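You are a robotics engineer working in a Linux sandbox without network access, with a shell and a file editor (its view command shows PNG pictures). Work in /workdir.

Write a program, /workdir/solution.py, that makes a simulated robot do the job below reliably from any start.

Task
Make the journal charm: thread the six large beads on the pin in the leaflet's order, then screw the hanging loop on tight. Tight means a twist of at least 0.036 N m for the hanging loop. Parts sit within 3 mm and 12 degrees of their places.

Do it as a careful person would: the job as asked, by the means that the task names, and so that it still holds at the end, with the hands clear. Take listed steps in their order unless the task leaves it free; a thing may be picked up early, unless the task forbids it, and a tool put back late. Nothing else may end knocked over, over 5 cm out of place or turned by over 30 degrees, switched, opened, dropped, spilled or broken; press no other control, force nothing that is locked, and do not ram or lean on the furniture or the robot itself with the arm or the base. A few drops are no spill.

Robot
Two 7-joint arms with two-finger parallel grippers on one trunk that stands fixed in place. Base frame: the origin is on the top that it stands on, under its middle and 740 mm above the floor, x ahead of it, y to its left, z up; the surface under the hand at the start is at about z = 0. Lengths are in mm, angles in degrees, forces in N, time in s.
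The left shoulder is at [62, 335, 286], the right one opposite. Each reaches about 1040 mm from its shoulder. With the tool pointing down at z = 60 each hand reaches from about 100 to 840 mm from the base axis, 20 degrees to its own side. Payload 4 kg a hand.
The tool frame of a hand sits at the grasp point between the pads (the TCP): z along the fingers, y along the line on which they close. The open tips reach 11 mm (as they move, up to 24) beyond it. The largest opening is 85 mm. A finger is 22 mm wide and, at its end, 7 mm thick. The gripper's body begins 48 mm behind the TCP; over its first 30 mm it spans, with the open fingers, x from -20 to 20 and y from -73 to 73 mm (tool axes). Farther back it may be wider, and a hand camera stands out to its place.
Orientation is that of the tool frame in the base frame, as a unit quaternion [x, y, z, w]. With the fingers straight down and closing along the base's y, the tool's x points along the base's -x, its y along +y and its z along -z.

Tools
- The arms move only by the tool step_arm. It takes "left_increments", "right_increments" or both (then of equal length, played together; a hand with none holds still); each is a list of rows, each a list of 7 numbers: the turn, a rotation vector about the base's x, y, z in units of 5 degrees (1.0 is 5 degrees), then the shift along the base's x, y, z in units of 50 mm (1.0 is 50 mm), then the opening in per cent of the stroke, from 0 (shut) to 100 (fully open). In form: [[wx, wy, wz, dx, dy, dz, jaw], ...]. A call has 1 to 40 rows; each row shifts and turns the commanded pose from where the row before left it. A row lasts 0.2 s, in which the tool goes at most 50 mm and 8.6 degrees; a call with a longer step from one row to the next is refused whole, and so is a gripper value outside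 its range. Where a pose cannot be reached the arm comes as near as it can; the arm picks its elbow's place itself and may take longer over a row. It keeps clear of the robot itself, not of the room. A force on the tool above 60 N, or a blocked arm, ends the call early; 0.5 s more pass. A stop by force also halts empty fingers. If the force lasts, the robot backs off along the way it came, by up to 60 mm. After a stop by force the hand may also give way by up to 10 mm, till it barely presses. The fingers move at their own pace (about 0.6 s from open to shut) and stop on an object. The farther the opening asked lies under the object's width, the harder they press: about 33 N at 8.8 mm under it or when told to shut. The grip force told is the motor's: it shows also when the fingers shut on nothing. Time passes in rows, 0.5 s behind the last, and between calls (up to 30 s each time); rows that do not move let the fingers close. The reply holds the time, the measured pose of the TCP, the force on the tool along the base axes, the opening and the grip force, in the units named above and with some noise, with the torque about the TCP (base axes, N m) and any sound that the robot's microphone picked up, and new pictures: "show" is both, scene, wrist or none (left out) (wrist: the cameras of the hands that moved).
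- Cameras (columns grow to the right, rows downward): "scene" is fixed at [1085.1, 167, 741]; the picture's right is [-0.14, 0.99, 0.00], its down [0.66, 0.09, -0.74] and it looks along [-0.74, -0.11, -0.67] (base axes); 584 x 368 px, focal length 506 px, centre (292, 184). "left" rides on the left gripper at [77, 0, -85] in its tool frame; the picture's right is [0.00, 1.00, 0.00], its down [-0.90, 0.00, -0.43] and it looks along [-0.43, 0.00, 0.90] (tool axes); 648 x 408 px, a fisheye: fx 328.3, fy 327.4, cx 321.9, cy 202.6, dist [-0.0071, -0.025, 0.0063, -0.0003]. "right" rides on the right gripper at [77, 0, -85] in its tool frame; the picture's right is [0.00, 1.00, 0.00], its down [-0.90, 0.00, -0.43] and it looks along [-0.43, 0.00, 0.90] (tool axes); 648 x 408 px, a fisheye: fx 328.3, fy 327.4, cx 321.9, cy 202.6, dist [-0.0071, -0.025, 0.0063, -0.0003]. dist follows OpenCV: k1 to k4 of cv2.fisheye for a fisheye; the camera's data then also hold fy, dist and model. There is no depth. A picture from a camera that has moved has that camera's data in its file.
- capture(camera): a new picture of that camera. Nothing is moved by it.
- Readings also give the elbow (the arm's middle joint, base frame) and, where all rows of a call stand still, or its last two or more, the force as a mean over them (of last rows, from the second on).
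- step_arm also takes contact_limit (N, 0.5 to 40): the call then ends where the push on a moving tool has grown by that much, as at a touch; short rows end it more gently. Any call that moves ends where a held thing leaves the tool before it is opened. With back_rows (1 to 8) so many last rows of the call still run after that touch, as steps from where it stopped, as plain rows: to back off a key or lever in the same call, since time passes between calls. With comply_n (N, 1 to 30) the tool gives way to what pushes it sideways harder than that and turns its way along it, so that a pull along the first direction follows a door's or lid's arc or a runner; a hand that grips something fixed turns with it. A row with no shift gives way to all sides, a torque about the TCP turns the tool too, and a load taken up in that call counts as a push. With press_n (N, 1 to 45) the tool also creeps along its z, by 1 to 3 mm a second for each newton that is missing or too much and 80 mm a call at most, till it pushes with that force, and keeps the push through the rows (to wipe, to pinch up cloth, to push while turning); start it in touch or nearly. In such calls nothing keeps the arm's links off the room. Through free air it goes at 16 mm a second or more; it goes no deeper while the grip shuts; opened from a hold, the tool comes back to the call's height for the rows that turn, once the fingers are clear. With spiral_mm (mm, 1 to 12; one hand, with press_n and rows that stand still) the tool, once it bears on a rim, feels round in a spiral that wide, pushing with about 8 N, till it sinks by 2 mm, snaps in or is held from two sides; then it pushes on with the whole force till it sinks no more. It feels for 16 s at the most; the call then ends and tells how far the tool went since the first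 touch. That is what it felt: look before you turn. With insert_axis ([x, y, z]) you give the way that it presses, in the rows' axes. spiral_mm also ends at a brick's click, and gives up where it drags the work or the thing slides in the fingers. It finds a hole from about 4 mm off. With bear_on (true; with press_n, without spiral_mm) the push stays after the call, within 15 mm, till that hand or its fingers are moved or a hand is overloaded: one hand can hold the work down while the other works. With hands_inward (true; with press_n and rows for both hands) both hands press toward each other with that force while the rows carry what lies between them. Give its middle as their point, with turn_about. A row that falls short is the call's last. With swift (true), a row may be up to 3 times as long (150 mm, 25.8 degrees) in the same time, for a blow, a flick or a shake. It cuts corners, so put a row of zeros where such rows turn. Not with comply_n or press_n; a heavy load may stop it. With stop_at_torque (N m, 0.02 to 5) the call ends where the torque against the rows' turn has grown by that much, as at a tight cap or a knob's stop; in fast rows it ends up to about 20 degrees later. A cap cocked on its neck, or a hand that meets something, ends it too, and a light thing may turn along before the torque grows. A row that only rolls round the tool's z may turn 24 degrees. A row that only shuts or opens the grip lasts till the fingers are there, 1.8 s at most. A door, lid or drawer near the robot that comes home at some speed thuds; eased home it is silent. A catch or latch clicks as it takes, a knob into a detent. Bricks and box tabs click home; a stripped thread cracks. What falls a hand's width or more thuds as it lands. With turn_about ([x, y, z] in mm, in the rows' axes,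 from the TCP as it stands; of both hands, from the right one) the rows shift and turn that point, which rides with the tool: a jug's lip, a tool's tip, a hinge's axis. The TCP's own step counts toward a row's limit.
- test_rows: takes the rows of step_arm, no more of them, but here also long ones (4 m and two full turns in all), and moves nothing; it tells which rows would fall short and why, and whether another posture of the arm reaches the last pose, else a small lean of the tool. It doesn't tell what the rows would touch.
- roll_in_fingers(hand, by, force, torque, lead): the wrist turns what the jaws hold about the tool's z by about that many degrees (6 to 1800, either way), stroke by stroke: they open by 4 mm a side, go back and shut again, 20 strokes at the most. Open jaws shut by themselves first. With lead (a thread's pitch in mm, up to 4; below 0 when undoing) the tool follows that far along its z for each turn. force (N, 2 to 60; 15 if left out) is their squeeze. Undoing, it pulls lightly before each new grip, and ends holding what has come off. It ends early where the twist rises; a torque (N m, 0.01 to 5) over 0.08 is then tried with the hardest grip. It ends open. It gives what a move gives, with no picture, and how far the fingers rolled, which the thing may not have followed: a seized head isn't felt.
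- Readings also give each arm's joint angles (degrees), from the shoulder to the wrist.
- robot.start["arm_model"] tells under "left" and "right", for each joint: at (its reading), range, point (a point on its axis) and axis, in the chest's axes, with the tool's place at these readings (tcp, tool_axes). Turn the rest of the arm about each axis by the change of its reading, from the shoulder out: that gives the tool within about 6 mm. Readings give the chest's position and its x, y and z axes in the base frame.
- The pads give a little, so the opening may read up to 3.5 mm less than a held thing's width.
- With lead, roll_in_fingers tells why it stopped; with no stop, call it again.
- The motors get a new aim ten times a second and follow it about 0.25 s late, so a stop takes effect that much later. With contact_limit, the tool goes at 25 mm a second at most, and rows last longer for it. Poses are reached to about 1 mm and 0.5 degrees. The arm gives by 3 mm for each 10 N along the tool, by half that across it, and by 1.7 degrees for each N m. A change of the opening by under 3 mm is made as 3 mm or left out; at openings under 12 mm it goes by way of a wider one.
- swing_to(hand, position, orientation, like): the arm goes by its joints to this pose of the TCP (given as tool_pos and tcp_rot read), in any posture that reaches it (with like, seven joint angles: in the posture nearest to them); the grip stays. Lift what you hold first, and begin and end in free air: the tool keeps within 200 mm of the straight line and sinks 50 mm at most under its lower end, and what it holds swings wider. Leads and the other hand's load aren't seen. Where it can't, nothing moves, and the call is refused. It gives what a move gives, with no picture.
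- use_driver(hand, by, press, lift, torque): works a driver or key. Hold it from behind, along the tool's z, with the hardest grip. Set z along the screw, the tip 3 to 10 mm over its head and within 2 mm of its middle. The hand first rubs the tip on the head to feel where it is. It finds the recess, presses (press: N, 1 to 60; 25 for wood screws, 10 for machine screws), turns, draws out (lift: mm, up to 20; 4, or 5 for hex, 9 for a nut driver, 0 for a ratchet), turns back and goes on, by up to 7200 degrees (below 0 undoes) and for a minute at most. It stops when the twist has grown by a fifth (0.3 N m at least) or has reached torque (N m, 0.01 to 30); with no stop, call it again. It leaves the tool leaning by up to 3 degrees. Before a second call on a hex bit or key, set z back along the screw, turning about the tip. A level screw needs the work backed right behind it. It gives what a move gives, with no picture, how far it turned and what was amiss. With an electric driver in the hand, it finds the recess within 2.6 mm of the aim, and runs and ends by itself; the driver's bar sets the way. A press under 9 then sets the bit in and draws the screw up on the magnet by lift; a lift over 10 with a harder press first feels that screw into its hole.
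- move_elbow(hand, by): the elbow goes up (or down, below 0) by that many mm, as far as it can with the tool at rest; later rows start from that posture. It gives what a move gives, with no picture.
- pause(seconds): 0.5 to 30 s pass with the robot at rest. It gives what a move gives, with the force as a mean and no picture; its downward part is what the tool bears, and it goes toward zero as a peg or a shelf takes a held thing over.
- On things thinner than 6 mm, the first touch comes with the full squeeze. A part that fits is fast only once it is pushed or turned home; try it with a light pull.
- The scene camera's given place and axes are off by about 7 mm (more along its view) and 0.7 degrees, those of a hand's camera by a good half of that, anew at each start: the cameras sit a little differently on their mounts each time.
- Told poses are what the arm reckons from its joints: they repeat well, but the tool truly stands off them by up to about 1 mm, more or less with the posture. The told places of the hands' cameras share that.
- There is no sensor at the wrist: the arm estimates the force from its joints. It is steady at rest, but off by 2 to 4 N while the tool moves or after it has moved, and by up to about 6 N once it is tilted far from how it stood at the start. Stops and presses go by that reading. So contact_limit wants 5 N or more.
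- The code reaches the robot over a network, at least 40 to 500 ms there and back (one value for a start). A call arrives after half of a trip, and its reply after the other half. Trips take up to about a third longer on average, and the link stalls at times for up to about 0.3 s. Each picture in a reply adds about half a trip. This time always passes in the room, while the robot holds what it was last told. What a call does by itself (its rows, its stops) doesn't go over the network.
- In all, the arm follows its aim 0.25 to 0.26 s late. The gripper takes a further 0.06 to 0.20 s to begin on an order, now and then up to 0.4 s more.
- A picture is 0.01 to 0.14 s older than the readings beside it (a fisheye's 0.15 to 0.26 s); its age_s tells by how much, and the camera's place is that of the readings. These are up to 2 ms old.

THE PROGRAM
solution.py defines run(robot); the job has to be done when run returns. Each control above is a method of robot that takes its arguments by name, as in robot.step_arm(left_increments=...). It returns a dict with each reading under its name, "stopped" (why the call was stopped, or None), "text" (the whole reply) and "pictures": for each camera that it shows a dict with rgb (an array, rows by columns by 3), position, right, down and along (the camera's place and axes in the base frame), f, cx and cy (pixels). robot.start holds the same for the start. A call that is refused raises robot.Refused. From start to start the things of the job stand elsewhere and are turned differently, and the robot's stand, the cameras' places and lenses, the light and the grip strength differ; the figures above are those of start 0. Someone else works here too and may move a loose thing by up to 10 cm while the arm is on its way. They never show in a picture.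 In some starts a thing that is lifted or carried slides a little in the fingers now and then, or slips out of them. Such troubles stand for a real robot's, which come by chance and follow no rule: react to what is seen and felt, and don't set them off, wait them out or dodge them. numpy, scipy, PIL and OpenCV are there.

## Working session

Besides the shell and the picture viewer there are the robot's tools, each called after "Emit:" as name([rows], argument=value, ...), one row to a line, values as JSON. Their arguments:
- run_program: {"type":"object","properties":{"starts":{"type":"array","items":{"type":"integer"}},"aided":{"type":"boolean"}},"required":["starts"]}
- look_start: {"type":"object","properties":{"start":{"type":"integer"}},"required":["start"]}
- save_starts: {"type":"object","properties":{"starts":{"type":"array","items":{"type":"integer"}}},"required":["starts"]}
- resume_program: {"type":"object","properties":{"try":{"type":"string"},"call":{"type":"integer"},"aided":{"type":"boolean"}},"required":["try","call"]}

Start 0 reads:
time: 0.0
left_tool_pos: [335.5, 169.2, 370.1]
left_tcp_rot: [-0.001, 1.0, -0.001, 0.0]
left_force: [0.0, 0.0, 0.0]
left_torque: [0.0, 0.0, 0.0]
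left_gripper_width: 85.1
left_grip_force: 0.1
left_joint angles: [21.9, 1.0, -8.2, 94.0, 0.0, 85.0, 149.9]
left_elbow: [68.1, 333.0, 706.9]
right_tool_pos: [445.7, -113.7, 308.1]
right_tcp_rot: [-0.002, 1.0, 0.0, 0.001]
right_force: [0.0, 0.0, 0.0]
right_torque: [0.0, 0.0, 0.0]
right_gripper_width: 85.1
right_grip_force: 0.1
right_joint angles: [5.8, 22.3, -34.7, 82.7, 12.8, 78.9, 139.2]
right_elbow: [216.0, -321.0, 677.0]
chest position: [-0.1, -0.1, 285.8]
chest axes: [[1.0, 0.0, 0.0], [0.0, 1.0, 0.0], [0.0, 0.0, 1.0]]
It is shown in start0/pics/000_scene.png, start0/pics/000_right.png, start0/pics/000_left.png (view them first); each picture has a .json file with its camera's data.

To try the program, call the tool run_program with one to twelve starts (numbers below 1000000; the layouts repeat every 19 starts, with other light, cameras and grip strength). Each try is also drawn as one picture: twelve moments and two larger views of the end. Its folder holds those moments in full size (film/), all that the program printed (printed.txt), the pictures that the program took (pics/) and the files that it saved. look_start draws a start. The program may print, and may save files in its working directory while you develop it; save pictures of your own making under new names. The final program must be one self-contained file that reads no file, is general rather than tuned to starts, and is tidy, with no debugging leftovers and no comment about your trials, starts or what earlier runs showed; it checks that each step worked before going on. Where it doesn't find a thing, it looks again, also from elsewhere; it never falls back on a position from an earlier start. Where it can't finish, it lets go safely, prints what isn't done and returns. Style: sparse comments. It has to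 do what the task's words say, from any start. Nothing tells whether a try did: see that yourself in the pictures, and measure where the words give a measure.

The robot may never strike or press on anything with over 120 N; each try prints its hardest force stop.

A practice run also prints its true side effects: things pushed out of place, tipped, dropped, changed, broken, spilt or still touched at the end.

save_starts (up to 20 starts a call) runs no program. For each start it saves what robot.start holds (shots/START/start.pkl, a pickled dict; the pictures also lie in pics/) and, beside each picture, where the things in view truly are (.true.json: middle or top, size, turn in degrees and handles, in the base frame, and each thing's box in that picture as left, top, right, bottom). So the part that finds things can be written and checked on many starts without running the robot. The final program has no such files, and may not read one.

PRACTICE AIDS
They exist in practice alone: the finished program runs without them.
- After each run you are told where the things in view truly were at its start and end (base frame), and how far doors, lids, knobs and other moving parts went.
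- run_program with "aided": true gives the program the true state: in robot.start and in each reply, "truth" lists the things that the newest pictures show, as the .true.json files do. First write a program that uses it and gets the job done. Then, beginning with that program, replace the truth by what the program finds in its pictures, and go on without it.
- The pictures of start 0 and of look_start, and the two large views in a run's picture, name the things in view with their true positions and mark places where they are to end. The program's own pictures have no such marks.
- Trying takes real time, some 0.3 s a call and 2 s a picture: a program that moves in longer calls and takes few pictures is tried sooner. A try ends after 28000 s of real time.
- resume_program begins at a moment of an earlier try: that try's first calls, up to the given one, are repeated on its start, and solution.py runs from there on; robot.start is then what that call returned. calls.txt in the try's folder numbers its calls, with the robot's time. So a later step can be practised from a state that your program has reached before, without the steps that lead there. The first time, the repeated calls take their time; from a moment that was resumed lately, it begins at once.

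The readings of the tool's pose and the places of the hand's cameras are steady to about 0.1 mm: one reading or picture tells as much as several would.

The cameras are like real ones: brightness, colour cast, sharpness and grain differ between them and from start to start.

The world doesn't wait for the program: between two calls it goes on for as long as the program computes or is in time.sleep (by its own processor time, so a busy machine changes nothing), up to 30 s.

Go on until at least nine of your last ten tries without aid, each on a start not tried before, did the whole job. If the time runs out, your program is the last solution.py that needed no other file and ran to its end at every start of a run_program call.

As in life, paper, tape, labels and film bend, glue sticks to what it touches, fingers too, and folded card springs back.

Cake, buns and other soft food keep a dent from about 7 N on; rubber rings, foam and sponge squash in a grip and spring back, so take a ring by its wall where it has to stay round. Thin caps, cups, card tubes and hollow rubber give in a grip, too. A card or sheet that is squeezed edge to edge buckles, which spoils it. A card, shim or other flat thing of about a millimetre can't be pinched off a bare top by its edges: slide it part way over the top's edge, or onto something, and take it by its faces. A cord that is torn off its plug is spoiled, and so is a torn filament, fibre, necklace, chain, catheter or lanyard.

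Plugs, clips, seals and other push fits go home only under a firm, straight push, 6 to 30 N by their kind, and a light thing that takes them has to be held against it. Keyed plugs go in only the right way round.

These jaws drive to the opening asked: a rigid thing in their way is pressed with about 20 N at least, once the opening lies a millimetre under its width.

```bash
cd /workdir; ls -laR . | head -50; cat start0/pics/*.json; nproc; free -g; python3 -V
```

```text
.:
total 16
drwxr-xr-x  4 agent agent 4096 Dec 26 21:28 .
drwxr-xr-x 22 root  root  4096 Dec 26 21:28 ..
drwxr-xr-x  2 agent agent 4096 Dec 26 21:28 pics
drwxr-xr-x  3 agent agent 4096 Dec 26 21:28 start0

./pics:
total 8
drwxr-xr-x 2 agent agent 4096 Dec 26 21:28 .
drwxr-xr-x 4 agent agent 4096 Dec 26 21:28 ..

./start0:
total 12
drwxr-xr-x 3 agent agent 4096 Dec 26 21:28 .
drwxr-xr-x 4 agent agent 4096 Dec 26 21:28 ..
drwxr-xr-x 2 agent agent 4096 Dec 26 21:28 pics

./start0/pics:
total 1024
drwxr-xr-x 2 agent agent   4096 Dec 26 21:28 .
drwxr-xr-x 3 agent agent   4096 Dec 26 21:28 ..
-rw-r--r-- 1 agent agent    271 Jan  1  1970 000_left.json
-rw-r--r-- 1 agent agent 330704 Jan  1  1970 000_left.png
-rw-r--r-- 1 agent agent    271 Jan  1  1970 000_right.json
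-rw-r--r-- 1 agent agent 353026 Jan  1  1970 000_right.png
-rw-r--r-- 1 agent agent    195 Jan  1  1970 000_scene.json
-rw-r--r-- 1 agent agent 339815 Jan  1  1970 000_scene.png
{"position": [258.6, 169.7, 454.4], "right": [-0.0003, 1.0, -0.0023], "down": [0.9025, 0.0013, 0.4307], "along": [0.4307, -0.0019, -0.9025], "f": 328.3, "cx": 321.9, "cy": 202.6, "fy": 327.4, "dist": [-0.0071, -0.025, 0.0063, -0.0003], "model": "fisheye", "age_s": 0.229}{"position": [369.2, -113.7, 392.9], "right": [-0.0014, 1.0, -0.0005], "down": [0.9014, 0.0014, 0.4329], "along": [0.4329, 0.0001, -0.9014], "f": 328.3, "cx": 321.9, "cy": 202.6, "fy": 327.4, "dist": [-0.0071, -0.025, 0.0063, -0.0003], "model": "fisheye", "age_s": 0.198}{"position": [1085.1, 167.0, 741.0], "right": [-0.1419, 0.9899, 0.0], "down": [0.6615, 0.0948, -0.7439], "along": [-0.7364, -0.1055, -0.6683], "f": 505.5, "cx": 292.0, "cy": 184.0, "age_s": 0.09}2
               total        used        free      shared  buff/cache   available
Mem:               3           0           3           0           0           3
Swap:              0           0           0
Python 3.13.15
```

View /workdir/start0/pics/000_scene.png

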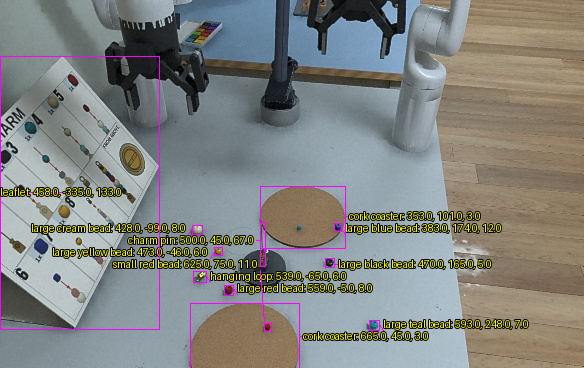

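View /workdir/start0/pics/000_right.png

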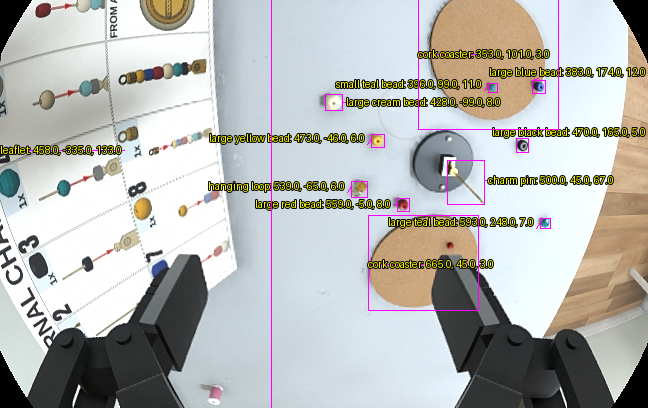

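View /workdir/start0/pics/000_left.png

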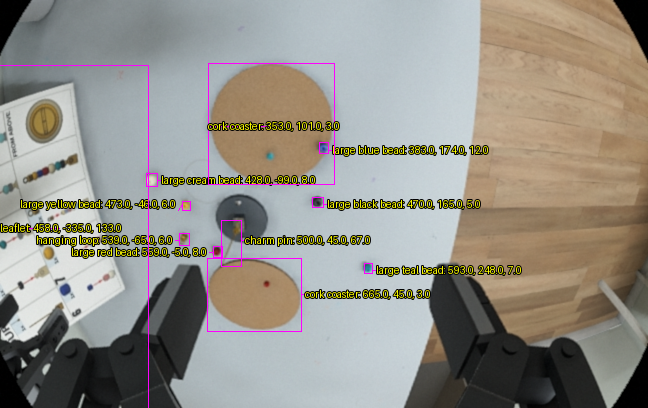

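Emit:
save_starts(starts=[0,1,2,3,4,5,6,7,8,9,10,11,12,13,14,15,16,17,18])

```text
shots/0: start.pkl, pics/000_scene.true.json, pics/000_right.true.json, pics/000_left.true.json
shots/1: start.pkl, pics/000_scene.true.json, pics/000_right.true.json, pics/000_left.true.json
shots/2: start.pkl, pics/000_scene.true.json, pics/000_right.true.json, pics/000_left.true.json
shots/3: start.pkl, pics/000_scene.true.json, pics/000_right.true.json, pics/000_left.true.json
shots/4: start.pkl, pics/000_scene.true.json, pics/000_right.true.json, pics/000_left.true.json
shots/5: start.pkl, pics/000_scene.true.json, pics/000_right.true.json, pics/000_left.true.json
shots/6: start.pkl, pics/000_scene.true.json, pics/000_right.true.json, pics/000_left.true.json
shots/7: start.pkl, pics/000_scene.true.json, pics/000_right.true.json, pics/000_left.true.json
shots/8: start.pkl, pics/000_scene.true.json, pics/000_right.true.json, pics/000_left.true.json
shots/9: start.pkl, pics/000_scene.true.json, pics/000_right.true.json, pics/000_left.true.json
shots/10: start.pkl, pics/000_scene.true.json, pics/000_right.true.json, pics/000_left.true.json
shots/11: start.pkl, pics/000_scene.true.json, pics/000_right.true.json, pics/000_left.true.json
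shots/12: start.pkl, pics/000_scene.true.json, pics/000_right.true.json, pics/000_left.true.json
shots/13: start.pkl, pics/000_scene.true.json, pics/000_right.true.json, pics/000_left.true.json
shots/14: start.pkl, pics/000_scene.true.json, pics/000_right.true.json, pics/000_left.true.json
shots/15: start.pkl, pics/000_scene.true.json, pics/000_right.true.json, pics/000_left.true.json
shots/16: start.pkl, pics/000_scene.true.json, pics/000_right.true.json, pics/000_left.true.json
shots/17: start.pkl, pics/000_scene.true.json, pics/000_right.true.json, pics/000_left.true.json
shots/18: start.pkl, pics/000_scene.true.json, pics/000_right.true.json, pics/000_left.true.json
```

```bash
cd /workdir; ls shots/0 shots/0/pics; cat shots/0/pics/000_right.true.json; echo; python3 -c "
import pickle,pprint
d=pickle.load(open('shots/0/start.pkl','rb'))
for k,v in d.items():
    if k=='pictures':
        for c,p in v.items(): print(c,{a:(b if a!='rgb' else b.shape) for a,b in p.items()})
    else: print(k, v)
"; pip list 2>/dev/null
```

```text
shots/0:
pics
start.pkl

shots/0/pics:
000_left.json
000_left.png
000_left.true.json
000_right.json
000_right.png
000_right.true.json
000_scene.json
000_scene.png
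000_scene.true.json
{"time_s": 0.0, "things": [{"name": "large black bead", "centre": [470.0, 165.0, 5.0], "size": [16.0, 16.0, 9.0], "yaw": 42.0, "tilt": 0, "foot_top_z": [0.0, 9.0], "box": [516, 138, 528, 152]}, {"name": "large teal bead", "centre": [593.0, 248.0, 7.0], "size": [17.0, 17.0, 14.0], "yaw": -166.0, "tilt": 0, "foot_top_z": [0.0, 14.0], "box": [540, 218, 550, 228]}, {"name": "large cream bead", "centre": [428.0, -99.0, 8.0], "size": [19.0, 19.0, 16.0], "yaw": 104.0, "tilt": 0, "foot_top_z": [0.0, 16.0], "box": [325, 94, 342, 110]}, {"name": "large red bead", "centre": [559.0, -5.0, 8.0], "size": [15.0, 15.0, 15.0], "yaw": -151.0, "tilt": 0, "foot_top_z": [0.0, 15.0], "box": [397, 198, 409, 211]}, {"name": "large blue bead", "centre": [383.0, 174.0, 12.0], "size": [13.0, 13.0, 12.0], "yaw": 34.0, "tilt": 0, "foot_top_z": [6.0, 18.0], "box": [532, 80, 545, 93]}, {"name": "large yellow bead", "centre": [473.0, -46.0, 6.0], "size": [15.0, 15.0, 12.0], "yaw": -123.0, "tilt": 0, "foot_top_z": [0.0, 12.0], "box": [371, 134, 384, 147]}, {"name": "hanging loop", "centre": [539.0, -65.0, 6.0], "size": [12.0, 12.0, 23.0], "yaw": 53.0, "tilt": 90, "foot_top_z": [-1.0, 13.0], "box": [351, 181, 367, 197]}, {"name": "leaflet", "centre": [458.0, -335.0, 133.0], "size": [420.0, 193.0, 265.0], "yaw": -180.0, "tilt": 0, "foot_top_z": [0.0, 265.0], "box": [-17, -127, 271, 432]}, {"name": "charm pin", "centre": [500.0, 45.0, 67.0], "size": [18.0, 10.0, 116.0], "yaw": 180.0, "tilt": 0, "foot_top_z": [9.0, 125.0], "box": [447, 160, 484, 204]}, {"name": "small teal bead", "centre": [396.0, 99.0, 11.0], "size": [10.0, 10.0, 10.0], "yaw": -146.0, "tilt": 0, "foot_top_z": [6.0, 16.0], "box": [488, 83, 497, 92]}, {"name": "cork coaster", "centre": [353.0, 101.0, 3.0], "size": [173.0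, 173.0, 6.0], "yaw": -146.0, "tilt": 0, "foot_top_z": [0.0, 6.0], "box": [418, -24, 558, 129]}, {"name": "small red bead", "centre": [625.0, 75.0, 11.0], "size": [10.0, 10.0, 10.0], "yaw": 180.0, "tilt": 0, "foot_top_z": [6.0, 16.0]}, {"name": "cork coaster", "centre": [665.0, 45.0, 3.0], "size": [173.0, 173.0, 6.0], "yaw": -180.0, "tilt": 0, "foot_top_z": [0.0, 6.0], "box": [368, 215, 478, 310]}]}
stopped None
text time: 0.0
left_tool_pos: [335.5, 169.2, 370.1]
left_tcp_rot: [-0.001, 1.0, -0.001, 0.0]
left_force: [0.0, 0.0, 0.0]
left_torque: [0.0, 0.0, 0.0]
left_gripper_width: 85.1
left_grip_force: 0.1
left_joint angles: [21.9, 1.0, -8.2, 94.0, 0.0, 85.0, 149.9]
left_elbow: [68.1, 333.0, 706.9]
right_tool_pos: [445.7, -113.7, 308.1]
right_tcp_rot: [-0.002, 1.0, 0.0, 0.001]
right_force: [0.0, 0.0, 0.0]
right_torque: [0.0, 0.0, 0.0]
right_gripper_width: 85.1
right_grip_force: 0.1
right_joint angles: [5.8, 22.3, -34.7, 82.7, 12.8, 78.9, 139.2]
right_elbow: [216.0, -321.0, 677.0]
chest position: [-0.1, -0.1, 285.8]
chest axes: [[1.0, 0.0, 0.0], [0.0, 1.0, 0.0], [0.0, 0.0, 1.0]]
time 0.0
left_tool_pos [335.5, 169.2, 370.1]
left_tcp_rot [-0.001, 1.0, -0.001, 0.0]
left_force [0.0, 0.0, 0.0]
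left_torque [0.0, 0.0, 0.0]
left_gripper_width 85.1
left_grip_force 0.1
left_joint angles [21.9, 1.0, -8.2, 94.0, 0.0, 85.0, 149.9]
left_elbow [68.1, 333.0, 706.9]
right_tool_pos [445.7, -113.7, 308.1]
right_tcp_rot [-0.002, 1.0, 0.0, 0.001]
right_force [0.0, 0.0, 0.0]
right_torque [0.0, 0.0, 0.0]
right_gripper_width 85.1
right_grip_force 0.1
right_joint angles [5.8, 22.3, -34.7, 82.7, 12.8, 78.9, 139.2]
right_elbow [216.0, -321.0, 677.0]
chest position [-0.1, -0.1, 285.8]
chest axes [[1.0, 0.0, 0.0], [0.0, 1.0, 0.0], [0.0, 0.0, 1.0]]
scene {'position': array([1085.1,  167. ,  741. ]), 'right': array([-0.1419,  0.9899,  0.    ]), 'down': array([ 0.6615,  0.0948, -0.7439]), 'along': array([-0.7364, -0.1055, -0.6683]), 'f': 505.5, 'cx': 292.0, 'cy': 184.0, 'age_s': 0.09, 'rgb': (368, 584, 3)}
right {'position': array([ 369.2, -113.7,  392.9]), 'right': array([-1.4e-03,  1.0e+00, -5.0e-04]), 'down': array([0.9014, 0.0014, 0.4329]), 'along': array([ 4.329e-01,  1.000e-04, -9.014e-01]), 'f': 328.3, 'cx': 321.9, 'cy': 202.6, 'fy': 327.4, 'dist': array([-0.0071, -0.025 ,  0.0063, -0.0003]), 'model': 'fisheye', 'age_s': 0.198, 'rgb': (408, 648, 3)}
left {'position': array([258.6, 169.7, 454.4]), 'right': array([-3.0e-04,  1.0e+00, -2.3e-03]), 'down': array([0.9025, 0.0013, 0.4307]), 'along': array([ 0.4307, -0.0019, -0.9025]), 'f': 328.3, 'cx': 321.9, 'cy': 202.6, 'fy': 327.4, 'dist': array([-0.0071, -0.025 ,  0.0063, -0.0003]), 'model': 'fisheye', 'age_s': 0.229, 'rgb': (408, 648, 3)}
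arm_model {'left': {'at': [21.86, 0.99, -8.2, 93.96, 0.01, 85.02, 149.87], 'range': [[-175.0, 175.0], [-126.0, 126.0], [-175.0, 175.0], [2.0, 145.0], [-175.0, 175.0], [-117.0, 117.0], [-175.0, 175.0]], 'point': [[60.0, 330.0, -128.3], [62.0, 335.0, 0.0], [67.8, 339.5, 210.4], [68.0, 332.7, 420.7], [244.5, 223.1, 402.8], [335.7, 170.1, 393.7], [335.5, 169.6, 226.2]], 'axis': [[0.0, 0.0, -1.0], [0.3723, 0.9281, 0.0], [0.0161, -0.0065, 0.9999], [0.5008, 0.8655, -0.0025], [0.8622, -0.4992, -0.0861], [0.5008, 0.8655, -0.0022], [-0.0005, -0.0023, -1.0]], 'slides': [False, False, False, False, False, False, False], 'tcp': [335.5, 169.2, 84.2], 'tool_axes': [[-1.0, -0.0013, 0.0005], [-0.0013, 1.0, -0.0023], [-0.0005, -0.0023, -1.0]]}, 'right': {'at': [5.78, 22.3, -34.72, 82.69, 12.81, 78.89, 139.23], 'range': [[-175.0, 175.0], [-126.0, 126.0], [-175.0, 175.0], [2.0, 145.0], [-175.0, 175.0], [-117.0, 117.0], [-175.0, 175.0]], 'point': [[60.0, -330.0, -128.3], [60.5, -335.3, 0.0], [140.6, -333.7, 194.7], [216.2, -320.7, 390.7], [366.9, -181.9, 352.1], [445.3, -113.7, 331.8], [445.5, -113.6, 164.4]], 'axis': [[0.0, 0.0, 1.0], [-0.1007, 0.9949, 0.0], [-0.3775, -0.0382, -0.9252], [-0.607, 0.7647, 0.2161], [-0.7416, -0.6428, 0.1916], [-0.6552, 0.7555, -0.0015], [-0.0018, 0.0004, 1.0]], 'slides': [False, False, False, False, False, False, False], 'tcp': [445.7, -113.7, 22.3], 'tool_axes': [[-1.0, -0.0028, -0.0018], [-0.0028, 1.0, -0.0004], [0.0018, -0.0004, -1.0]]}}
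```

```bash
cd /workdir; cat > truth.py <<'E'
import json,glob,pickle
def things(s):
    out={}
    for c in ['scene','right','left']:
        for t in json.load(open(f'shots/{s}/pics/000_{c}.true.json'))['things']:
            out[(t['name'],tuple(t['centre']))]=t
    return sorted(out.values(),key=lambda t:t['name'])
if __name__=='__main__':
  for s in range(19):
    d=pickle.load(open(f'shots/{s}/start.pkl','rb'))
    print('---',s,d['left_tool_pos'],d['right_tool_pos'],d['left_tcp_rot'],d['right_tcp_rot'], d['pictures']['scene']['position'])
    for t in things(s): print('  ',t['name'],t['centre'],t['size'],t['yaw'],t['tilt'],t['foot_top_z'], {k:v for k,v in t.items() if k not in ('name','centre','size','yaw','tilt','foot_top_z','box')} or '')
E
python3 truth.py
```

```text
--- 0 [335.5, 169.2, 370.1] [445.7, -113.7, 308.1] [-0.001, 1.0, -0.001, 0.0] [-0.002, 1.0, 0.0, 0.001] [1085.1  167.   741. ]
   charm pin [500.0, 45.0, 67.0] [18.0, 10.0, 116.0] 180.0 0 [9.0, 125.0] 
   cork coaster [353.0, 101.0, 3.0] [173.0, 173.0, 6.0] -146.0 0 [0.0, 6.0] 
   cork coaster [665.0, 45.0, 3.0] [173.0, 173.0, 6.0] -180.0 0 [0.0, 6.0] 
   hanging loop [539.0, -65.0, 6.0] [12.0, 12.0, 23.0] 53.0 90 [-1.0, 13.0] 
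   large black bead [470.0, 165.0, 5.0] [16.0, 16.0, 9.0] 42.0 0 [0.0, 9.0] 
   large blue bead [383.0, 174.0, 12.0] [13.0, 13.0, 12.0] 34.0 0 [6.0, 18.0] 
   large cream bead [428.0, -99.0, 8.0] [19.0, 19.0, 16.0] 104.0 0 [0.0, 16.0] 
   large red bead [559.0, -5.0, 8.0] [15.0, 15.0, 15.0] -151.0 0 [0.0, 15.0] 
   large teal bead [593.0, 248.0, 7.0] [17.0, 17.0, 14.0] -166.0 0 [0.0, 14.0] 
   large yellow bead [473.0, -46.0, 6.0] [15.0, 15.0, 12.0] -123.0 0 [0.0, 12.0] 
   leaflet [458.0, -335.0, 133.0] [420.0, 193.0, 265.0] -180.0 0 [0.0, 265.0] 
   small red bead [625.0, 75.0, 11.0] [10.0, 10.0, 10.0] 180.0 0 [6.0, 16.0] 
   small teal bead [396.0, 99.0, 11.0] [10.0, 10.0, 10.0] -146.0 0 [6.0, 16.0] 
--- 1 [502.9, 295.1, 266.4] [443.5, -121.7, 310.2] [0.0, 1.0, 0.0, 0.0] [0.001, 1.0, 0.001, 0.0] [977.2 318.2 906.6]
   charm pin [500.0, 45.0, 67.0] [18.0, 10.0, 116.0] 180.0 0 [9.0, 125.0] 
   cork coaster [332.0, 108.0, 3.0] [173.0, 173.0, 6.0] 164.0 0 [0.0, 6.0] 
   cork coaster [697.0, 21.0, 3.0] [173.0, 173.0, 6.0] -174.0 0 [0.0, 6.0] 
   hanging loop [639.0, -55.0, 11.0] [12.0, 12.0, 23.0] 155.0 0 [0.0, 23.0] 
   large black bead [724.0, 95.0, 11.0] [16.0, 16.0, 9.0] -85.0 0 [6.0, 15.0] 
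   large blue bead [547.0, 177.0, 6.0] [13.0, 13.0, 12.0] 148.0 0 [0.0, 12.0] 
   large cream bead [483.0, -95.0, 8.0] [19.0, 19.0, 16.0] -49.0 0 [0.0, 16.0] 
   large red bead [492.0, -47.0, 8.0] [15.0, 15.0, 15.0] 105.0 0 [0.0, 15.0] 
   large teal bead [285.0, 125.0, 13.0] [17.0, 17.0, 14.0] 97.0 0 [6.0, 20.0] 
   large yellow bead [632.0, 10.0, 12.0] [15.0, 15.0, 12.0] 70.0 0 [6.0, 18.0] 
   leaflet [609.0, -303.0, 133.0] [420.0, 193.0, 265.0] 177.0 0 [0.0, 265.0] 
   small red bead [654.0, 47.0, 11.0] [10.0, 10.0, 10.0] -174.0 0 [6.0, 16.0] 
   small teal bead [359.0, 74.0, 11.0] [10.0, 10.0, 10.0] 164.0 0 [6.0, 16.0] 
--- 2 [478.0, 258.3, 294.2] [451.5, -86.7, 299.3] [0.0, 1.0, 0.0, 0.0] [0.0, 1.0, 0.0, 0.0] [1275.5  112.4  616.3]
   charm pin [500.0, 45.0, 67.0] [18.0, 10.0, 116.0] 180.0 0 [9.0, 125.0] 
   cork coaster [326.0, 83.0, 3.0] [173.0, 173.0, 6.0] -164.0 0 [0.0, 6.0] 
   cork coaster [662.0, -21.0, 3.0] [173.0, 173.0, 6.0] 168.0 0 [0.0, 6.0] 
   hanging loop [586.0, 182.0, 6.0] [12.0, 12.0, 23.0] 124.0 90 [0.0, 12.0] 
   large black bead [279.0, -89.0, 5.0] [16.0, 16.0, 9.0] -106.0 0 [0.0, 9.0] 
   large blue bead [516.0, 160.0, 6.0] [13.0, 13.0, 12.0] -127.0 0 [0.0, 12.0] 
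   large cream bead [569.0, 123.0, 8.0] [19.0, 19.0, 16.0] 126.0 0 [0.0, 16.0] 
   large red bead [552.0, -56.0, 8.0] [15.0, 15.0, 15.0] 161.0 180 [0.0, 15.0] 
   large teal bead [271.0, 71.0, 13.0] [17.0, 17.0, 14.0] -123.0 0 [6.0, 20.0] 
   large yellow bead [521.0, -17.0, 6.0] [15.0, 15.0, 12.0] -177.0 0 [0.0, 12.0] 
   leaflet [575.0, -314.0, 133.0] [420.0, 193.0, 265.0] 168.0 0 [0.0, 265.0] 
   small red bead [629.0, 16.0, 11.0] [10.0, 10.0, 10.0] 168.0 0 [6.0, 16.0] 
   small teal bead [366.0, 69.0, 11.0] [10.0, 10.0, 10.0] -164.0 0 [6.0, 16.0] 
--- 3 [501.9, 404.9, 291.9] [456.7, -57.2, 276.1] [0.002, 1.0, -0.001, 0.002] [0.0, 1.0, 0.0, 0.001] [1139.7  627.8  598.6]
   charm pin [500.0, 45.0, 67.0] [18.0, 10.0, 116.0] 180.0 0 [9.0, 125.0] 
   cork coaster [348.0, 145.0, 3.0] [173.0, 173.0, 6.0] 160.0 0 [0.0, 6.0] 
   cork coaster [665.0, 45.0, 3.0] [173.0, 173.0, 6.0] 180.0 0 [0.0, 6.0] 
   hanging loop [419.0, -17.0, 6.0] [12.0, 12.0, 23.0] -70.0 90 [0.0, 12.0] 
   large black bead [443.0, 162.0, 8.0] [16.0, 16.0, 9.0] 93.0 90 [-3.0, 19.0] 
   large blue bead [487.0, 189.0, 6.0] [13.0, 13.0, 12.0] 19.0 0 [0.0, 12.0] 
   large cream bead [531.0, 137.0, 8.0] [19.0, 19.0, 16.0] -151.0 0 [0.0, 16.0] 
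   large red bead [798.0, 116.0, 8.0] [15.0, 15.0, 15.0] -50.0 0 [0.0, 15.0] 
   large teal bead [547.0, -75.0, 7.0] [17.0, 17.0, 14.0] -160.0 0 [0.0, 14.0] 
   large yellow bead [458.0, -82.0, 6.0] [15.0, 15.0, 12.0] 173.0 0 [0.0, 12.0] 
   leaflet [434.0, -227.0, 133.0] [420.0, 193.0, 265.0] -180.0 0 [0.0, 265.0] 
   small red bead [625.0, 75.0, 11.0] [10.0, 10.0, 10.0] 180.0 0 [6.0, 16.0] 
   small teal bead [373.0, 110.0, 11.0] [10.0, 10.0, 10.0] 160.0 0 [6.0, 16.0] 
--- 4 [429.8, 163.1, 299.9] [362.8, -101.2, 369.0] [0.0, 1.0, 0.0, 0.0] [0.001, 1.0, 0.001, 0.0] [1180.9  139.6  672.2]
   charm pin [500.0, 45.0, 67.0] [18.0, 10.0, 116.0] 180.0 0 [9.0, 125.0] 
   cork coaster [335.0, 45.0, 3.0] [173.0, 173.0, 6.0] 180.0 0 [0.0, 6.0] 
   cork coaster [660.0, 115.0, 3.0] [173.0, 173.0, 6.0] -174.0 0 [0.0, 6.0] 
   hanging loop [711.0, 105.0, 12.0] [12.0, 12.0, 23.0] -137.0 90 [6.0, 18.0] 
   large black bead [478.0, -99.0, 5.0] [16.0, 16.0, 9.0] 7.0 0 [0.0, 9.0] 
   large blue bead [522.0, 154.0, 6.0] [13.0, 13.0, 12.0] 26.0 0 [0.0, 12.0] 
   large cream bead [265.0, -109.0, 8.0] [19.0, 19.0, 16.0] -129.0 0 [0.0, 16.0] 
   large red bead [489.0, 194.0, 8.0] [15.0, 15.0, 15.0] -119.0 0 [0.0, 15.0] 
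   large teal bead [519.0, -47.0, 7.0] [17.0, 17.0, 14.0] 84.0 0 [0.0, 14.0] 
   large yellow bead [576.0, 4.0, 6.0] [15.0, 15.0, 12.0] -166.0 0 [0.0, 12.0] 
   leaflet [505.0, -331.0, 133.0] [420.0, 193.0, 265.0] 175.0 0 [0.0, 265.0] 
   small red bead [617.0, 141.0, 11.0] [10.0, 10.0, 10.0] -174.0 0 [6.0, 16.0] 
   small teal bead [370.0, 20.0, 11.0] [10.0, 10.0, 10.0] 180.0 0 [6.0, 16.0] 
--- 5 [358.3, 113.6, 367.2] [483.1, -249.7, 269.5] [0.001, 1.0, 0.0, 0.0] [0.0, 1.0, 0.0, 0.001] [ -84.8 -100.   954.4]
   charm pin [205.0, 100.0, 67.0] [18.0, 10.0, 116.0] -90.0 0 [9.0, 125.0] 
   cork coaster [205.0, 265.0, 3.0] [173.0, 173.0, 6.0] -90.0 0 [0.0, 6.0] 
   glue stick [600.0, -430.0, 49.0] [25.0, 24.0, 97.0] -90.0 0 [0.0, 97.0] 
   hanging loop [346.0, 294.0, 6.0] [12.0, 12.0, 23.0] 110.0 90 [0.0, 12.0] 
   large black bead [188.0, -124.0, 11.0] [16.0, 16.0, 9.0] 148.0 0 [6.0, 15.0] 
   large blue bead [414.0, -84.0, 6.0] [13.0, 13.0, 12.0] -63.0 0 [0.0, 12.0] 
   large cream bead [305.0, -217.0, 8.0] [19.0, 19.0, 16.0] 65.0 0 [0.0, 16.0] 
   large red bead [366.0, 196.0, 8.0] [15.0, 15.0, 15.0] 105.0 0 [0.0, 15.0] 
   large teal bead [58.0, 150.0, 7.0] [17.0, 17.0, 14.0] 30.0 0 [0.0, 14.0] 
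   large yellow bead [4.0, 211.0, 6.0] [15.0, 15.0, 12.0] -125.0 0 [0.0, 12.0] 
   leaflet [593.0, -14.0, 133.0] [420.0, 193.0, 265.0] -84.0 0 [0.0, 265.0] 
   small red bead [175.0, 225.0, 11.0] [10.0, 10.0, 10.0] -90.0 0 [6.0, 16.0] 
   small teal bead [178.0, -40.0, 11.0] [10.0, 10.0, 10.0] -88.0 0 [6.0, 16.0] 
--- 6 [543.2, -20.2, 287.4] [480.7, -442.1, 277.5] [0.0, 1.0, -0.001, 0.0] [0.0, 1.0, 0.0, 0.0] [164.3 745.7 533.7]
   charm pin [255.0, -50.0, 67.0] [18.0, 10.0, 116.0] -90.0 0 [9.0, 125.0] 
   cork coaster [258.0, -260.0, 3.0] [173.0, 173.0, 6.0] -114.0 0 [0.0, 6.0] 
   cork coaster [255.0, 115.0, 3.0] [173.0, 173.0, 6.0] -90.0 0 [0.0, 6.0] 
   glue stick [650.0, -580.0, 49.0] [25.0, 24.0, 97.0] -90.0 0 [0.0, 97.0] 
   hanging loop [325.0, -86.0, 6.0] [12.0, 12.0, 23.0] 142.0 90 [0.0, 12.0] 
   large black bead [178.0, -280.0, 11.0] [16.0, 16.0, 9.0] 43.0 0 [6.0, 15.0] 
   large blue bead [331.0, -32.0, 6.0] [13.0, 13.0, 12.0] -116.0 0 [0.0, 12.0] 
   large cream bead [411.0, -162.0, 8.0] [19.0, 19.0, 16.0] 44.0 0 [0.0, 16.0] 
   large red bead [149.0, -28.0, 8.0] [15.0, 15.0, 15.0] -118.0 0 [0.0, 15.0] 
   large teal bead [269.0, -140.0, 7.0] [17.0, 17.0, 14.0] 140.0 0 [0.0, 14.0] 
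   large yellow bead [378.0, 49.0, 6.0] [15.0, 15.0, 12.0] 78.0 0 [0.0, 12.0] 
   leaflet [631.0, 72.0, 133.0] [420.0, 193.0, 265.0] -94.0 0 [0.0, 265.0] 
   small red bead [225.0, 75.0, 11.0] [10.0, 10.0, 10.0] -90.0 0 [6.0, 16.0] 
   small teal bead [295.0, -239.0, 11.0] [10.0, 10.0, 10.0] -114.0 0 [6.0, 16.0] 
--- 7 [424.8, 176.1, 274.3] [425.4, -175.8, 371.5] [0.0, 1.0, 0.0, 0.0] [0.0, 1.0, 0.001, 0.0] [954.3 280.  798.4]
   charm pin [500.0, 45.0, 67.0] [18.0, 10.0, 116.0] 180.0 0 [9.0, 125.0] 
   cork coaster [335.0, 45.0, 3.0] [173.0, 173.0, 6.0] -180.0 0 [0.0, 6.0] 
   cork coaster [665.0, 45.0, 3.0] [173.0, 173.0, 6.0] -180.0 0 [0.0, 6.0] 
   hanging loop [521.0, -135.0, 6.0] [12.0, 12.0, 23.0] 102.0 90 [-1.0, 13.0] 
   large black bead [389.0, 207.0, 5.0] [16.0, 16.0, 9.0] -31.0 0 [0.0, 9.0] 
   large blue bead [564.0, -117.0, 6.0] [13.0, 13.0, 12.0] 1.0 0 [0.0, 12.0] 
   large cream bead [266.0, -85.0, 8.0] [19.0, 19.0, 16.0] -137.0 0 [0.0, 16.0] 
   large red bead [461.0, 144.0, 8.0] [15.0, 15.0, 15.0] -88.0 0 [0.0, 15.0] 
   large teal bead [445.0, -72.0, 7.0] [17.0, 17.0, 14.0] -139.0 0 [0.0, 14.0] 
   large yellow bead [565.0, 186.0, 6.0] [15.0, 15.0, 12.0] 15.0 0 [0.0, 12.0] 
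   leaflet [460.0, -298.0, 133.0] [420.0, 193.0, 265.0] -171.0 0 [0.0, 265.0] 
   small red bead [625.0, 75.0, 11.0] [10.0, 10.0, 10.0] 180.0 0 [6.0, 16.0] 
   small teal bead [370.0, 20.0, 11.0] [10.0, 10.0, 10.0] -180.0 0 [6.0, 16.0] 
--- 8 [364.0, 93.7, 339.5] [474.6, -266.0, 280.3] [0.0, 1.0, 0.0, -0.001] [0.002, 1.0, 0.0, 0.001] [-284.1 -429.5  777.7]
   charm pin [255.0, 0.0, 67.0] [18.0, 10.0, 116.0] -90.0 0 [9.0, 125.0] 
   cork coaster [296.0, 163.0, 3.0] [173.0, 173.0, 6.0] -82.0 0 [0.0, 6.0] 
   cork coaster [264.0, -149.0, 3.0] [173.0, 173.0, 6.0] -88.0 0 [0.0, 6.0] 
   glue stick [650.0, -530.0, 49.0] [25.0, 24.0, 97.0] -90.0 0 [0.0, 97.0] 
   hanging loop [120.0, 50.0, 6.0] [12.0, 12.0, 23.0] 121.0 90 [0.0, 12.0] 
   large black bead [324.0, -182.0, 11.0] [16.0, 16.0, 9.0] -94.0 0 [6.0, 15.0] 
   large blue bead [163.0, 16.0, 6.0] [13.0, 13.0, 12.0] -18.0 0 [0.0, 12.0] 
   large cream bead [391.0, -90.0, 8.0] [19.0, 19.0, 16.0] -104.0 0 [0.0, 16.0] 
   large red bead [265.0, 219.0, 14.0] [15.0, 15.0, 15.0] 65.0 0 [6.0, 21.0] 
   large teal bead [389.0, -18.0, 7.0] [17.0, 17.0, 14.0] 80.0 0 [0.0, 14.0] 
   large yellow bead [232.0, -81.0, 12.0] [15.0, 15.0, 12.0] -93.0 0 [6.0, 18.0] 
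   leaflet [541.0, 115.0, 133.0] [420.0, 193.0, 265.0] -90.0 0 [0.0, 265.0] 
   small red bead [271.0, 120.0, 11.0] [10.0, 10.0, 10.0] -82.0 0 [6.0, 16.0] 
   small teal bead [288.0, -113.0, 11.0] [10.0, 10.0, 10.0] -88.0 0 [6.0, 16.0] 
--- 9 [494.0, 316.4, 330.4] [368.4, -75.3, 341.0] [0.0, 1.0, 0.0, 0.001] [-0.001, 1.0, 0.001, 0.001] [1163.6  355.6  668.1]
   charm pin [500.0, 45.0, 67.0] [18.0, 10.0, 116.0] 180.0 0 [9.0, 125.0] 
   cork coaster [307.0, -19.0, 3.0] [173.0, 173.0, 6.0] -153.0 0 [0.0, 6.0] 
   cork coaster [683.0, 141.0, 3.0] [173.0, 173.0, 6.0] 170.0 0 [0.0, 6.0] 
   hanging loop [299.0, 24.0, 12.0] [12.0, 12.0, 23.0] 43.0 90 [6.0, 18.0] 
   large black bead [524.0, -41.0, 5.0] [16.0, 16.0, 9.0] -48.0 0 [0.0, 9.0] 
   large blue bead [328.0, 223.0, 6.0] [13.0, 13.0, 12.0] 171.0 0 [0.0, 12.0] 
   large cream bead [432.0, -15.0, 8.0] [19.0, 19.0, 16.0] 94.0 0 [0.0, 16.0] 
   large red bead [691.0, 125.0, 14.0] [15.0, 15.0, 15.0] -40.0 0 [6.0, 21.0] 
   large teal bead [567.0, -9.0, 7.0] [17.0, 17.0, 14.0] 96.0 0 [0.0, 14.0] 
   large yellow bead [509.0, 119.0, 6.0] [15.0, 15.0, 12.0] -179.0 0 [0.0, 12.0] 
   leaflet [514.0, -270.0, 133.0] [420.0, 193.0, 265.0] 174.0 0 [0.0, 265.0] 
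   small red bead [649.0, 177.0, 11.0] [10.0, 10.0, 10.0] 170.0 0 [6.0, 16.0] 
   small teal bead [350.0, -25.0, 11.0] [10.0, 10.0, 10.0] -153.0 0 [6.0, 16.0] 
--- 10 [499.5, 214.7, 292.3] [428.6, -167.6, 324.6] [0.002, 1.0, 0.0, 0.0] [0.001, 1.0, 0.001, 0.0] [-55.5 366.3 703.1]
   charm pin [500.0, 45.0, 67.0] [18.0, 10.0, 116.0] 180.0 0 [9.0, 125.0] 
   cork coaster [597.0, 160.0, 3.0] [173.0, 173.0, 6.0] 177.0 0 [0.0, 6.0] 
   cork coaster [335.0, 45.0, 3.0] [173.0, 173.0, 6.0] -180.0 0 [0.0, 6.0] 
   hanging loop [709.0, -97.0, 6.0] [12.0, 12.0, 23.0] -142.0 90 [0.0, 12.0] 
   large black bead [472.0, 137.0, 5.0] [16.0, 16.0, 9.0] -47.0 0 [0.0, 9.0] 
   large blue bead [523.0, -119.0, 6.0] [13.0, 13.0, 12.0] -169.0 0 [0.0, 12.0] 
   large cream bead [566.0, 29.0, 8.0] [19.0, 19.0, 16.0] -50.0 0 [0.0, 16.0] 
   large red bead [559.0, -14.0, 8.0] [15.0, 15.0, 15.0] -27.0 0 [0.0, 15.0] 
   large teal bead [517.0, 153.0, 13.0] [17.0, 17.0, 14.0] 33.0 0 [6.0, 20.0] 
   large yellow bead [362.0, -75.0, 6.0] [15.0, 15.0, 12.0] -171.0 0 [0.0, 12.0] 
   leaflet [468.0, -297.0, 133.0] [420.0, 193.0, 265.0] 177.0 0 [0.0, 265.0] 
   small red bead [559.0, 193.0, 11.0] [10.0, 10.0, 10.0] 177.0 0 [6.0, 16.0] 
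   small teal bead [370.0, 20.0, 11.0] [10.0, 10.0, 10.0] -180.0 0 [6.0, 16.0] 
--- 11 [412.5, 203.2, 365.0] [441.4, -128.9, 331.9] [0.0, 1.0, -0.001, 0.0] [0.0, 1.0, 0.0, 0.0] [-26.  693.1 390.3]
   charm pin [500.0, 45.0, 67.0] [18.0, 10.0, 116.0] 180.0 0 [9.0, 125.0] 
   cork coaster [294.0, 60.0, 3.0] [173.0, 173.0, 6.0] 166.0 0 [0.0, 6.0] 
   cork coaster [665.0, 45.0, 3.0] [173.0, 173.0, 6.0] 180.0 0 [0.0, 6.0] 
   hanging loop [784.0, 85.0, 6.0] [12.0, 12.0, 23.0] -146.0 90 [0.0, 12.0] 
   large black bead [330.0, -94.0, 5.0] [16.0, 16.0, 9.0] 92.0 0 [0.0, 9.0] 
   large blue bead [569.0, 163.0, 6.0] [13.0, 13.0, 12.0] 39.0 0 [0.0, 12.0] 
   large cream bead [241.0, 49.0, 14.0] [19.0, 19.0, 16.0] -159.0 0 [6.0, 22.0] 
   large red bead [463.0, -15.0, 8.0] [15.0, 15.0, 15.0] 83.0 0 [0.0, 15.0] 
   large teal bead [276.0, 83.0, 13.0] [17.0, 17.0, 14.0] 42.0 0 [6.0, 20.0] 
   large yellow bead [522.0, -133.0, 6.0] [15.0, 15.0, 12.0] -11.0 0 [0.0, 12.0] 
   leaflet [544.0, -313.0, 133.0] [420.0, 193.0, 265.0] 172.0 0 [0.0, 265.0] 
   small teal bead [322.0, 28.0, 11.0] [10.0, 10.0, 10.0] 166.0 0 [6.0, 16.0] 
--- 12 [449.3, 604.0, 300.6] [375.0, 28.8, 303.2] [-0.001, 1.0, 0.0, 0.0] [0.0, 1.0, 0.0, 0.0] [-224.4 -306.7  847.9]
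   charm pin [205.0, 150.0, 67.0] [18.0, 10.0, 116.0] -90.0 0 [9.0, 125.0] 
   cork coaster [205.0, -15.0, 3.0] [173.0, 173.0, 6.0] -90.0 0 [0.0, 6.0] 
   cork coaster [205.0, 315.0, 3.0] [173.0, 173.0, 6.0] -90.0 0 [0.0, 6.0] 
   hanging loop [407.0, 278.0, 6.0] [12.0, 12.0, 23.0] -22.0 90 [-1.0, 13.0] 
   large black bead [122.0, 80.0, 5.0] [16.0, 16.0, 9.0] -81.0 0 [0.0, 9.0] 
   large blue bead [135.0, 188.0, 6.0] [13.0, 13.0, 12.0] 167.0 0 [0.0, 12.0] 
   large cream bead [273.0, -137.0, 8.0] [19.0, 19.0, 16.0] -167.0 0 [0.0, 16.0] 
   large red bead [286.0, 155.0, 8.0] [15.0, 15.0, 15.0] 61.0 0 [0.0, 15.0] 
   large teal bead [373.0, -24.0, 7.0] [17.0, 17.0, 14.0] -95.0 0 [0.0, 14.0] 
   large yellow bead [125.0, 124.0, 6.0] [15.0, 15.0, 12.0] 21.0 0 [0.0, 12.0] 
   leaflet [515.0, 22.0, 133.0] [420.0, 193.0, 265.0] -95.0 0 [0.0, 265.0] 
   small red bead [175.0, 275.0, 11.0] [10.0, 10.0, 10.0] -90.0 0 [6.0, 16.0] 
   small teal bead [230.0, 20.0, 11.0] [10.0, 10.0, 10.0] -90.0 0 [6.0, 16.0] 
   thread spool [600.0, 680.0, 22.0] [28.0, 28.0, 43.0] -90.0 0 [0.0, 43.0] 
--- 13 [407.2, 213.4, 374.0] [409.4, -209.5, 329.6] [0.0, 1.0, 0.0, 0.0] [0.0, 1.0, 0.0, 0.0] [-68.2 327.1 607.5]
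   charm pin [450.0, 95.0, 67.0] [18.0, 10.0, 116.0] 180.0 0 [9.0, 125.0] 
   cork coaster [285.0, 95.0, 3.0] [173.0, 173.0, 6.0] -180.0 0 [0.0, 6.0] 
   cork coaster [597.0, 158.0, 3.0] [173.0, 173.0, 6.0] 175.0 0 [0.0, 6.0] 
   hanging loop [546.0, 10.0, 6.0] [12.0, 12.0, 23.0] -113.0 90 [0.0, 12.0] 
   large black bead [367.0, -46.0, 5.0] [16.0, 16.0, 9.0] -129.0 0 [0.0, 9.0] 
   large blue bead [461.0, -2.0, 6.0] [13.0, 13.0, 12.0] -84.0 0 [0.0, 12.0] 
   large cream bead [492.0, -86.0, 8.0] [19.0, 19.0, 16.0] -147.0 0 [0.0, 16.0] 
   large red bead [576.0, 226.0, 14.0] [15.0, 15.0, 15.0] -116.0 0 [6.0, 21.0] 
   large teal bead [542.0, -125.0, 7.0] [17.0, 17.0, 14.0] 168.0 0 [0.0, 14.0] 
   large yellow bead [437.0, -72.0, 6.0] [15.0, 15.0, 12.0] 113.0 0 [0.0, 12.0] 
   leaflet [565.0, -268.0, 133.0] [420.0, 193.0, 265.0] -179.0 0 [0.0, 265.0] 
   small red bead [559.0, 191.0, 11.0] [10.0, 10.0, 10.0] 175.0 0 [6.0, 16.0] 
   small teal bead [320.0, 70.0, 11.0] [10.0, 10.0, 10.0] -180.0 0 [6.0, 16.0] 
--- 14 [454.8, 296.9, 362.3] [432.4, -156.0, 348.7] [-0.001, 1.0, 0.0, 0.0] [0.0, 1.0, 0.0, 0.0] [-7.000e-01 -3.604e+02  8.282e+02]
   charm pin [255.0, 50.0, 67.0] [18.0, 10.0, 116.0] -90.0 0 [9.0, 125.0] 
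   cork coaster [255.0, -115.0, 3.0] [173.0, 173.0, 6.0] -90.0 0 [0.0, 6.0] 
   cork coaster [260.0, 193.0, 3.0] [173.0, 173.0, 6.0] -95.0 0 [0.0, 6.0] 
   hanging loop [252.0, 112.0, 12.0] [12.0, 12.0, 23.0] -20.0 90 [6.0, 18.0] 
   large black bead [363.0, -98.0, 5.0] [16.0, 16.0, 9.0] -91.0 0 [0.0, 9.0] 
   large blue bead [206.0, 92.0, 6.0] [13.0, 13.0, 12.0] -155.0 180 [0.0, 12.0] 
   large cream bead [365.0, -21.0, 8.0] [19.0, 19.0, 16.0] -35.0 0 [0.0, 16.0] 
   large red bead [251.0, 262.0, 14.0] [15.0, 15.0, 15.0] 135.0 0 [6.0, 21.0] 
   large teal bead [109.0, 176.0, 7.0] [17.0, 17.0, 14.0] 110.0 0 [0.0, 14.0] 
   large yellow bead [154.0, 320.0, 6.0] [15.0, 15.0, 12.0] -17.0 0 [0.0, 12.0] 
   leaflet [532.0, 145.0, 133.0] [420.0, 193.0, 265.0] -86.0 0 [0.0, 265.0] 
   small red bead [227.0, 156.0, 11.0] [10.0, 10.0, 10.0] -95.0 0 [6.0, 16.0] 
   small teal bead [280.0, -80.0, 11.0] [10.0, 10.0, 10.0] -90.0 0 [6.0, 16.0] 
--- 15 [384.4, 252.6, 360.0] [361.8, -102.9, 353.5] [0.0, 1.0, 0.0, 0.001] [0.002, 1.0, 0.001, 0.001] [849.7 681.6 673.6]
   charm pin [500.0, 45.0, 67.0] [18.0, 10.0, 116.0] 180.0 0 [9.0, 125.0] 
   cork coaster [345.0, 98.0, 3.0] [173.0, 173.0, 6.0] 163.0 0 [0.0, 6.0] 
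   hanging loop [676.0, 185.0, 12.0] [12.0, 12.0, 23.0] 172.0 90 [6.0, 18.0] 
   large black bead [281.0, 97.0, 11.0] [16.0, 16.0, 9.0] 101.0 0 [6.0, 15.0] 
   large blue bead [608.0, -49.0, 6.0] [13.0, 13.0, 12.0] 131.0 0 [0.0, 12.0] 
   large cream bead [560.0, -30.0, 8.0] [19.0, 19.0, 16.0] 14.0 0 [0.0, 16.0] 
   large red bead [368.0, -67.0, 8.0] [15.0, 15.0, 15.0] -145.0 0 [0.0, 15.0] 
   large teal bead [635.0, 49.0, 13.0] [17.0, 17.0, 14.0] 22.0 0 [6.0, 20.0] 
   large yellow bead [776.0, 89.0, 6.0] [15.0, 15.0, 12.0] -75.0 0 [0.0, 12.0] 
   leaflet [626.0, -245.0, 133.0] [420.0, 193.0, 265.0] -167.0 0 [0.0, 265.0] 
   small red bead [606.0, 143.0, 11.0] [10.0, 10.0, 10.0] 171.0 0 [6.0, 16.0] 
--- 16 [429.3, 165.1, 310.7] [395.0, -235.0, 375.3] [0.0, 1.0, 0.0, 0.0] [0.0, 1.0, 0.0, 0.001] [-213.8  362.6  840. ]
   charm pin [255.0, 0.0, 67.0] [18.0, 10.0, 116.0] -90.0 0 [9.0, 125.0] 
   cork coaster [255.0, 165.0, 3.0] [173.0, 173.0, 6.0] -90.0 0 [0.0, 6.0] 
   cork coaster [255.0, -165.0, 3.0] [173.0, 173.0, 6.0] -90.0 0 [0.0, 6.0] 
   hanging loop [445.0, 44.0, 6.0] [12.0, 12.0, 23.0] -61.0 90 [0.0, 12.0] 
   large black bead [95.0, -147.0, 5.0] [16.0, 16.0, 9.0] -137.0 0 [0.0, 9.0] 
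   large blue bead [290.0, -51.0, 6.0] [13.0, 13.0, 12.0] -19.0 0 [0.0, 12.0] 
   large cream bead [160.0, 16.0, 8.0] [19.0, 19.0, 16.0] 159.0 0 [0.0, 16.0] 
   large red bead [350.0, -12.0, 8.0] [15.0, 15.0, 15.0] 61.0 0 [0.0, 15.0] 
   large teal bead [201.0, 2.0, 8.0] [17.0, 17.0, 14.0] -14.0 46 [-4.0, 20.0] 
   large yellow bead [180.0, -35.0, 6.0] [15.0, 15.0, 12.0] 134.0 0 [0.0, 12.0] 
   leaflet [635.0, 27.0, 133.0] [420.0, 193.0, 265.0] -87.0 0 [0.0, 265.0] 
   small red bead [225.0, 125.0, 11.0] [10.0, 10.0, 10.0] -90.0 0 [6.0, 16.0] 
   small teal bead [280.0, -130.0, 11.0] [10.0, 10.0, 10.0] -90.0 0 [6.0, 16.0] 
--- 17 [454.9, 297.8, 349.4] [429.4, -165.1, 273.1] [0.002, 1.0, 0.0, 0.0] [0.0, 1.0, 0.0, 0.001] [-144.9  318.6  805. ]
   charm pin [500.0, 45.0, 67.0] [18.0, 10.0, 116.0] 180.0 0 [9.0, 125.0] 
   cork coaster [305.0, -20.0, 3.0] [173.0, 173.0, 6.0] -165.0 0 [0.0, 6.0] 
   cork coaster [665.0, 45.0, 3.0] [173.0, 173.0, 6.0] 180.0 0 [0.0, 6.0] 
   hanging loop [569.0, -122.0, 6.0] [12.0, 12.0, 23.0] 15.0 90 [0.0, 12.0] 
   large black bead [222.0, 181.0, 5.0] [16.0, 16.0, 9.0] 95.0 0 [0.0, 9.0] 
   large blue bead [361.0, 213.0, 6.0] [13.0, 13.0, 12.0] 129.0 0 [0.0, 12.0] 
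   large cream bead [349.0, -92.0, 14.0] [19.0, 19.0, 16.0] -177.0 0 [6.0, 22.0] 
   large red bead [485.0, -24.0, 8.0] [15.0, 15.0, 15.0] 56.0 0 [0.0, 15.0] 
   large teal bead [469.0, -92.0, 7.0] [17.0, 17.0, 14.0] 123.0 0 [0.0, 14.0] 
   large yellow bead [493.0, 140.0, 6.0] [15.0, 15.0, 12.0] -93.0 0 [0.0, 12.0] 
   leaflet [536.0, -311.0, 133.0] [420.0, 193.0, 265.0] -173.0 0 [0.0, 265.0] 
   small red bead [625.0, 75.0, 11.0] [10.0, 10.0, 10.0] 180.0 0 [6.0, 16.0] 
   small teal bead [346.0, -35.0, 11.0] [10.0, 10.0, 10.0] -165.0 0 [6.0, 16.0] 
--- 18 [473.5, 330.4, 367.0] [443.9, -119.4, 303.4] [-0.001, 1.0, 0.0, 0.001] [0.001, 1.0, 0.0, 0.0] [ 24.  339.2 830.6]
   charm pin [400.0, 45.0, 67.0] [18.0, 10.0, 116.0] 180.0 0 [9.0, 125.0] 
   cork coaster [565.0, 45.0, 3.0] [173.0, 173.0, 6.0] -180.0 0 [0.0, 6.0] 
   hanging loop [289.0, -9.0, 6.0] [12.0, 12.0, 23.0] 79.0 90 [0.0, 12.0] 
   large black bead [262.0, -51.0, 5.0] [16.0, 16.0, 9.0] 14.0 0 [0.0, 9.0] 
   large blue bead [230.0, 166.0, 12.0] [13.0, 13.0, 12.0] -155.0 0 [6.0, 18.0] 
   large cream bead [387.0, 168.0, 8.0] [19.0, 19.0, 16.0] 144.0 0 [0.0, 16.0] 
   large red bead [690.0, 181.0, 8.0] [15.0, 15.0, 15.0] 67.0 0 [0.0, 15.0] 
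   large teal bead [300.0, 171.0, 13.0] [17.0, 17.0, 14.0] 161.0 0 [6.0, 20.0] 
   large yellow bead [377.0, -70.0, 6.0] [15.0, 15.0, 12.0] 13.0 0 [0.0, 12.0] 
   leaflet [509.0, -206.0, 133.0] [420.0, 193.0, 265.0] -179.0 0 [0.0, 265.0] 
   small red bead [525.0, 75.0, 11.0] [10.0, 10.0, 10.0] 180.0 0 [6.0, 16.0] 
   small teal bead [269.0, 135.0, 11.0] [10.0, 10.0, 10.0] -165.0 0 [6.0, 16.0] 
```

```bash
cd /workdir; python3 -c "
import cv2,numpy as np
ims=[cv2.imread(f'shots/{s}/pics/000_scene.png') for s in range(19)]
ims.append(ims[0]*0)
for k in range(2):
  sub=ims[k*9:k*9+9]
  cv2.imwrite(f'pics/m{k}.png',np.vstack([np.hstack(sub[i*3:i*3+3]) for i in range(3)]))
"; python3 -c "import cv2,scipy,numpy;print(cv2.__version__,scipy.__version__,numpy.__version__)"; python3 -c "import sklearn"; python3 -c "import torch"; which gcc g++
```

```text
4.12.0 1.16.1 2.3.5Traceback (most recent call last):
  File "<string>", line 1, in <module>
    import sklearn
ModuleNotFoundError: No module named 'sklearn'
Traceback (most recent call last):
  File "<string>", line 1, in <module>
    import torch
ModuleNotFoundError: No module named 'torch'
which: no gcc in (/usr/local/sbin:/usr/local/bin:/usr/sbin:/usr/bin:/sbin:/bin)
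which: no g++ in (/usr/local/sbin:/usr/local/bin:/usr/sbin:/usr/bin:/sbin:/bin)
```

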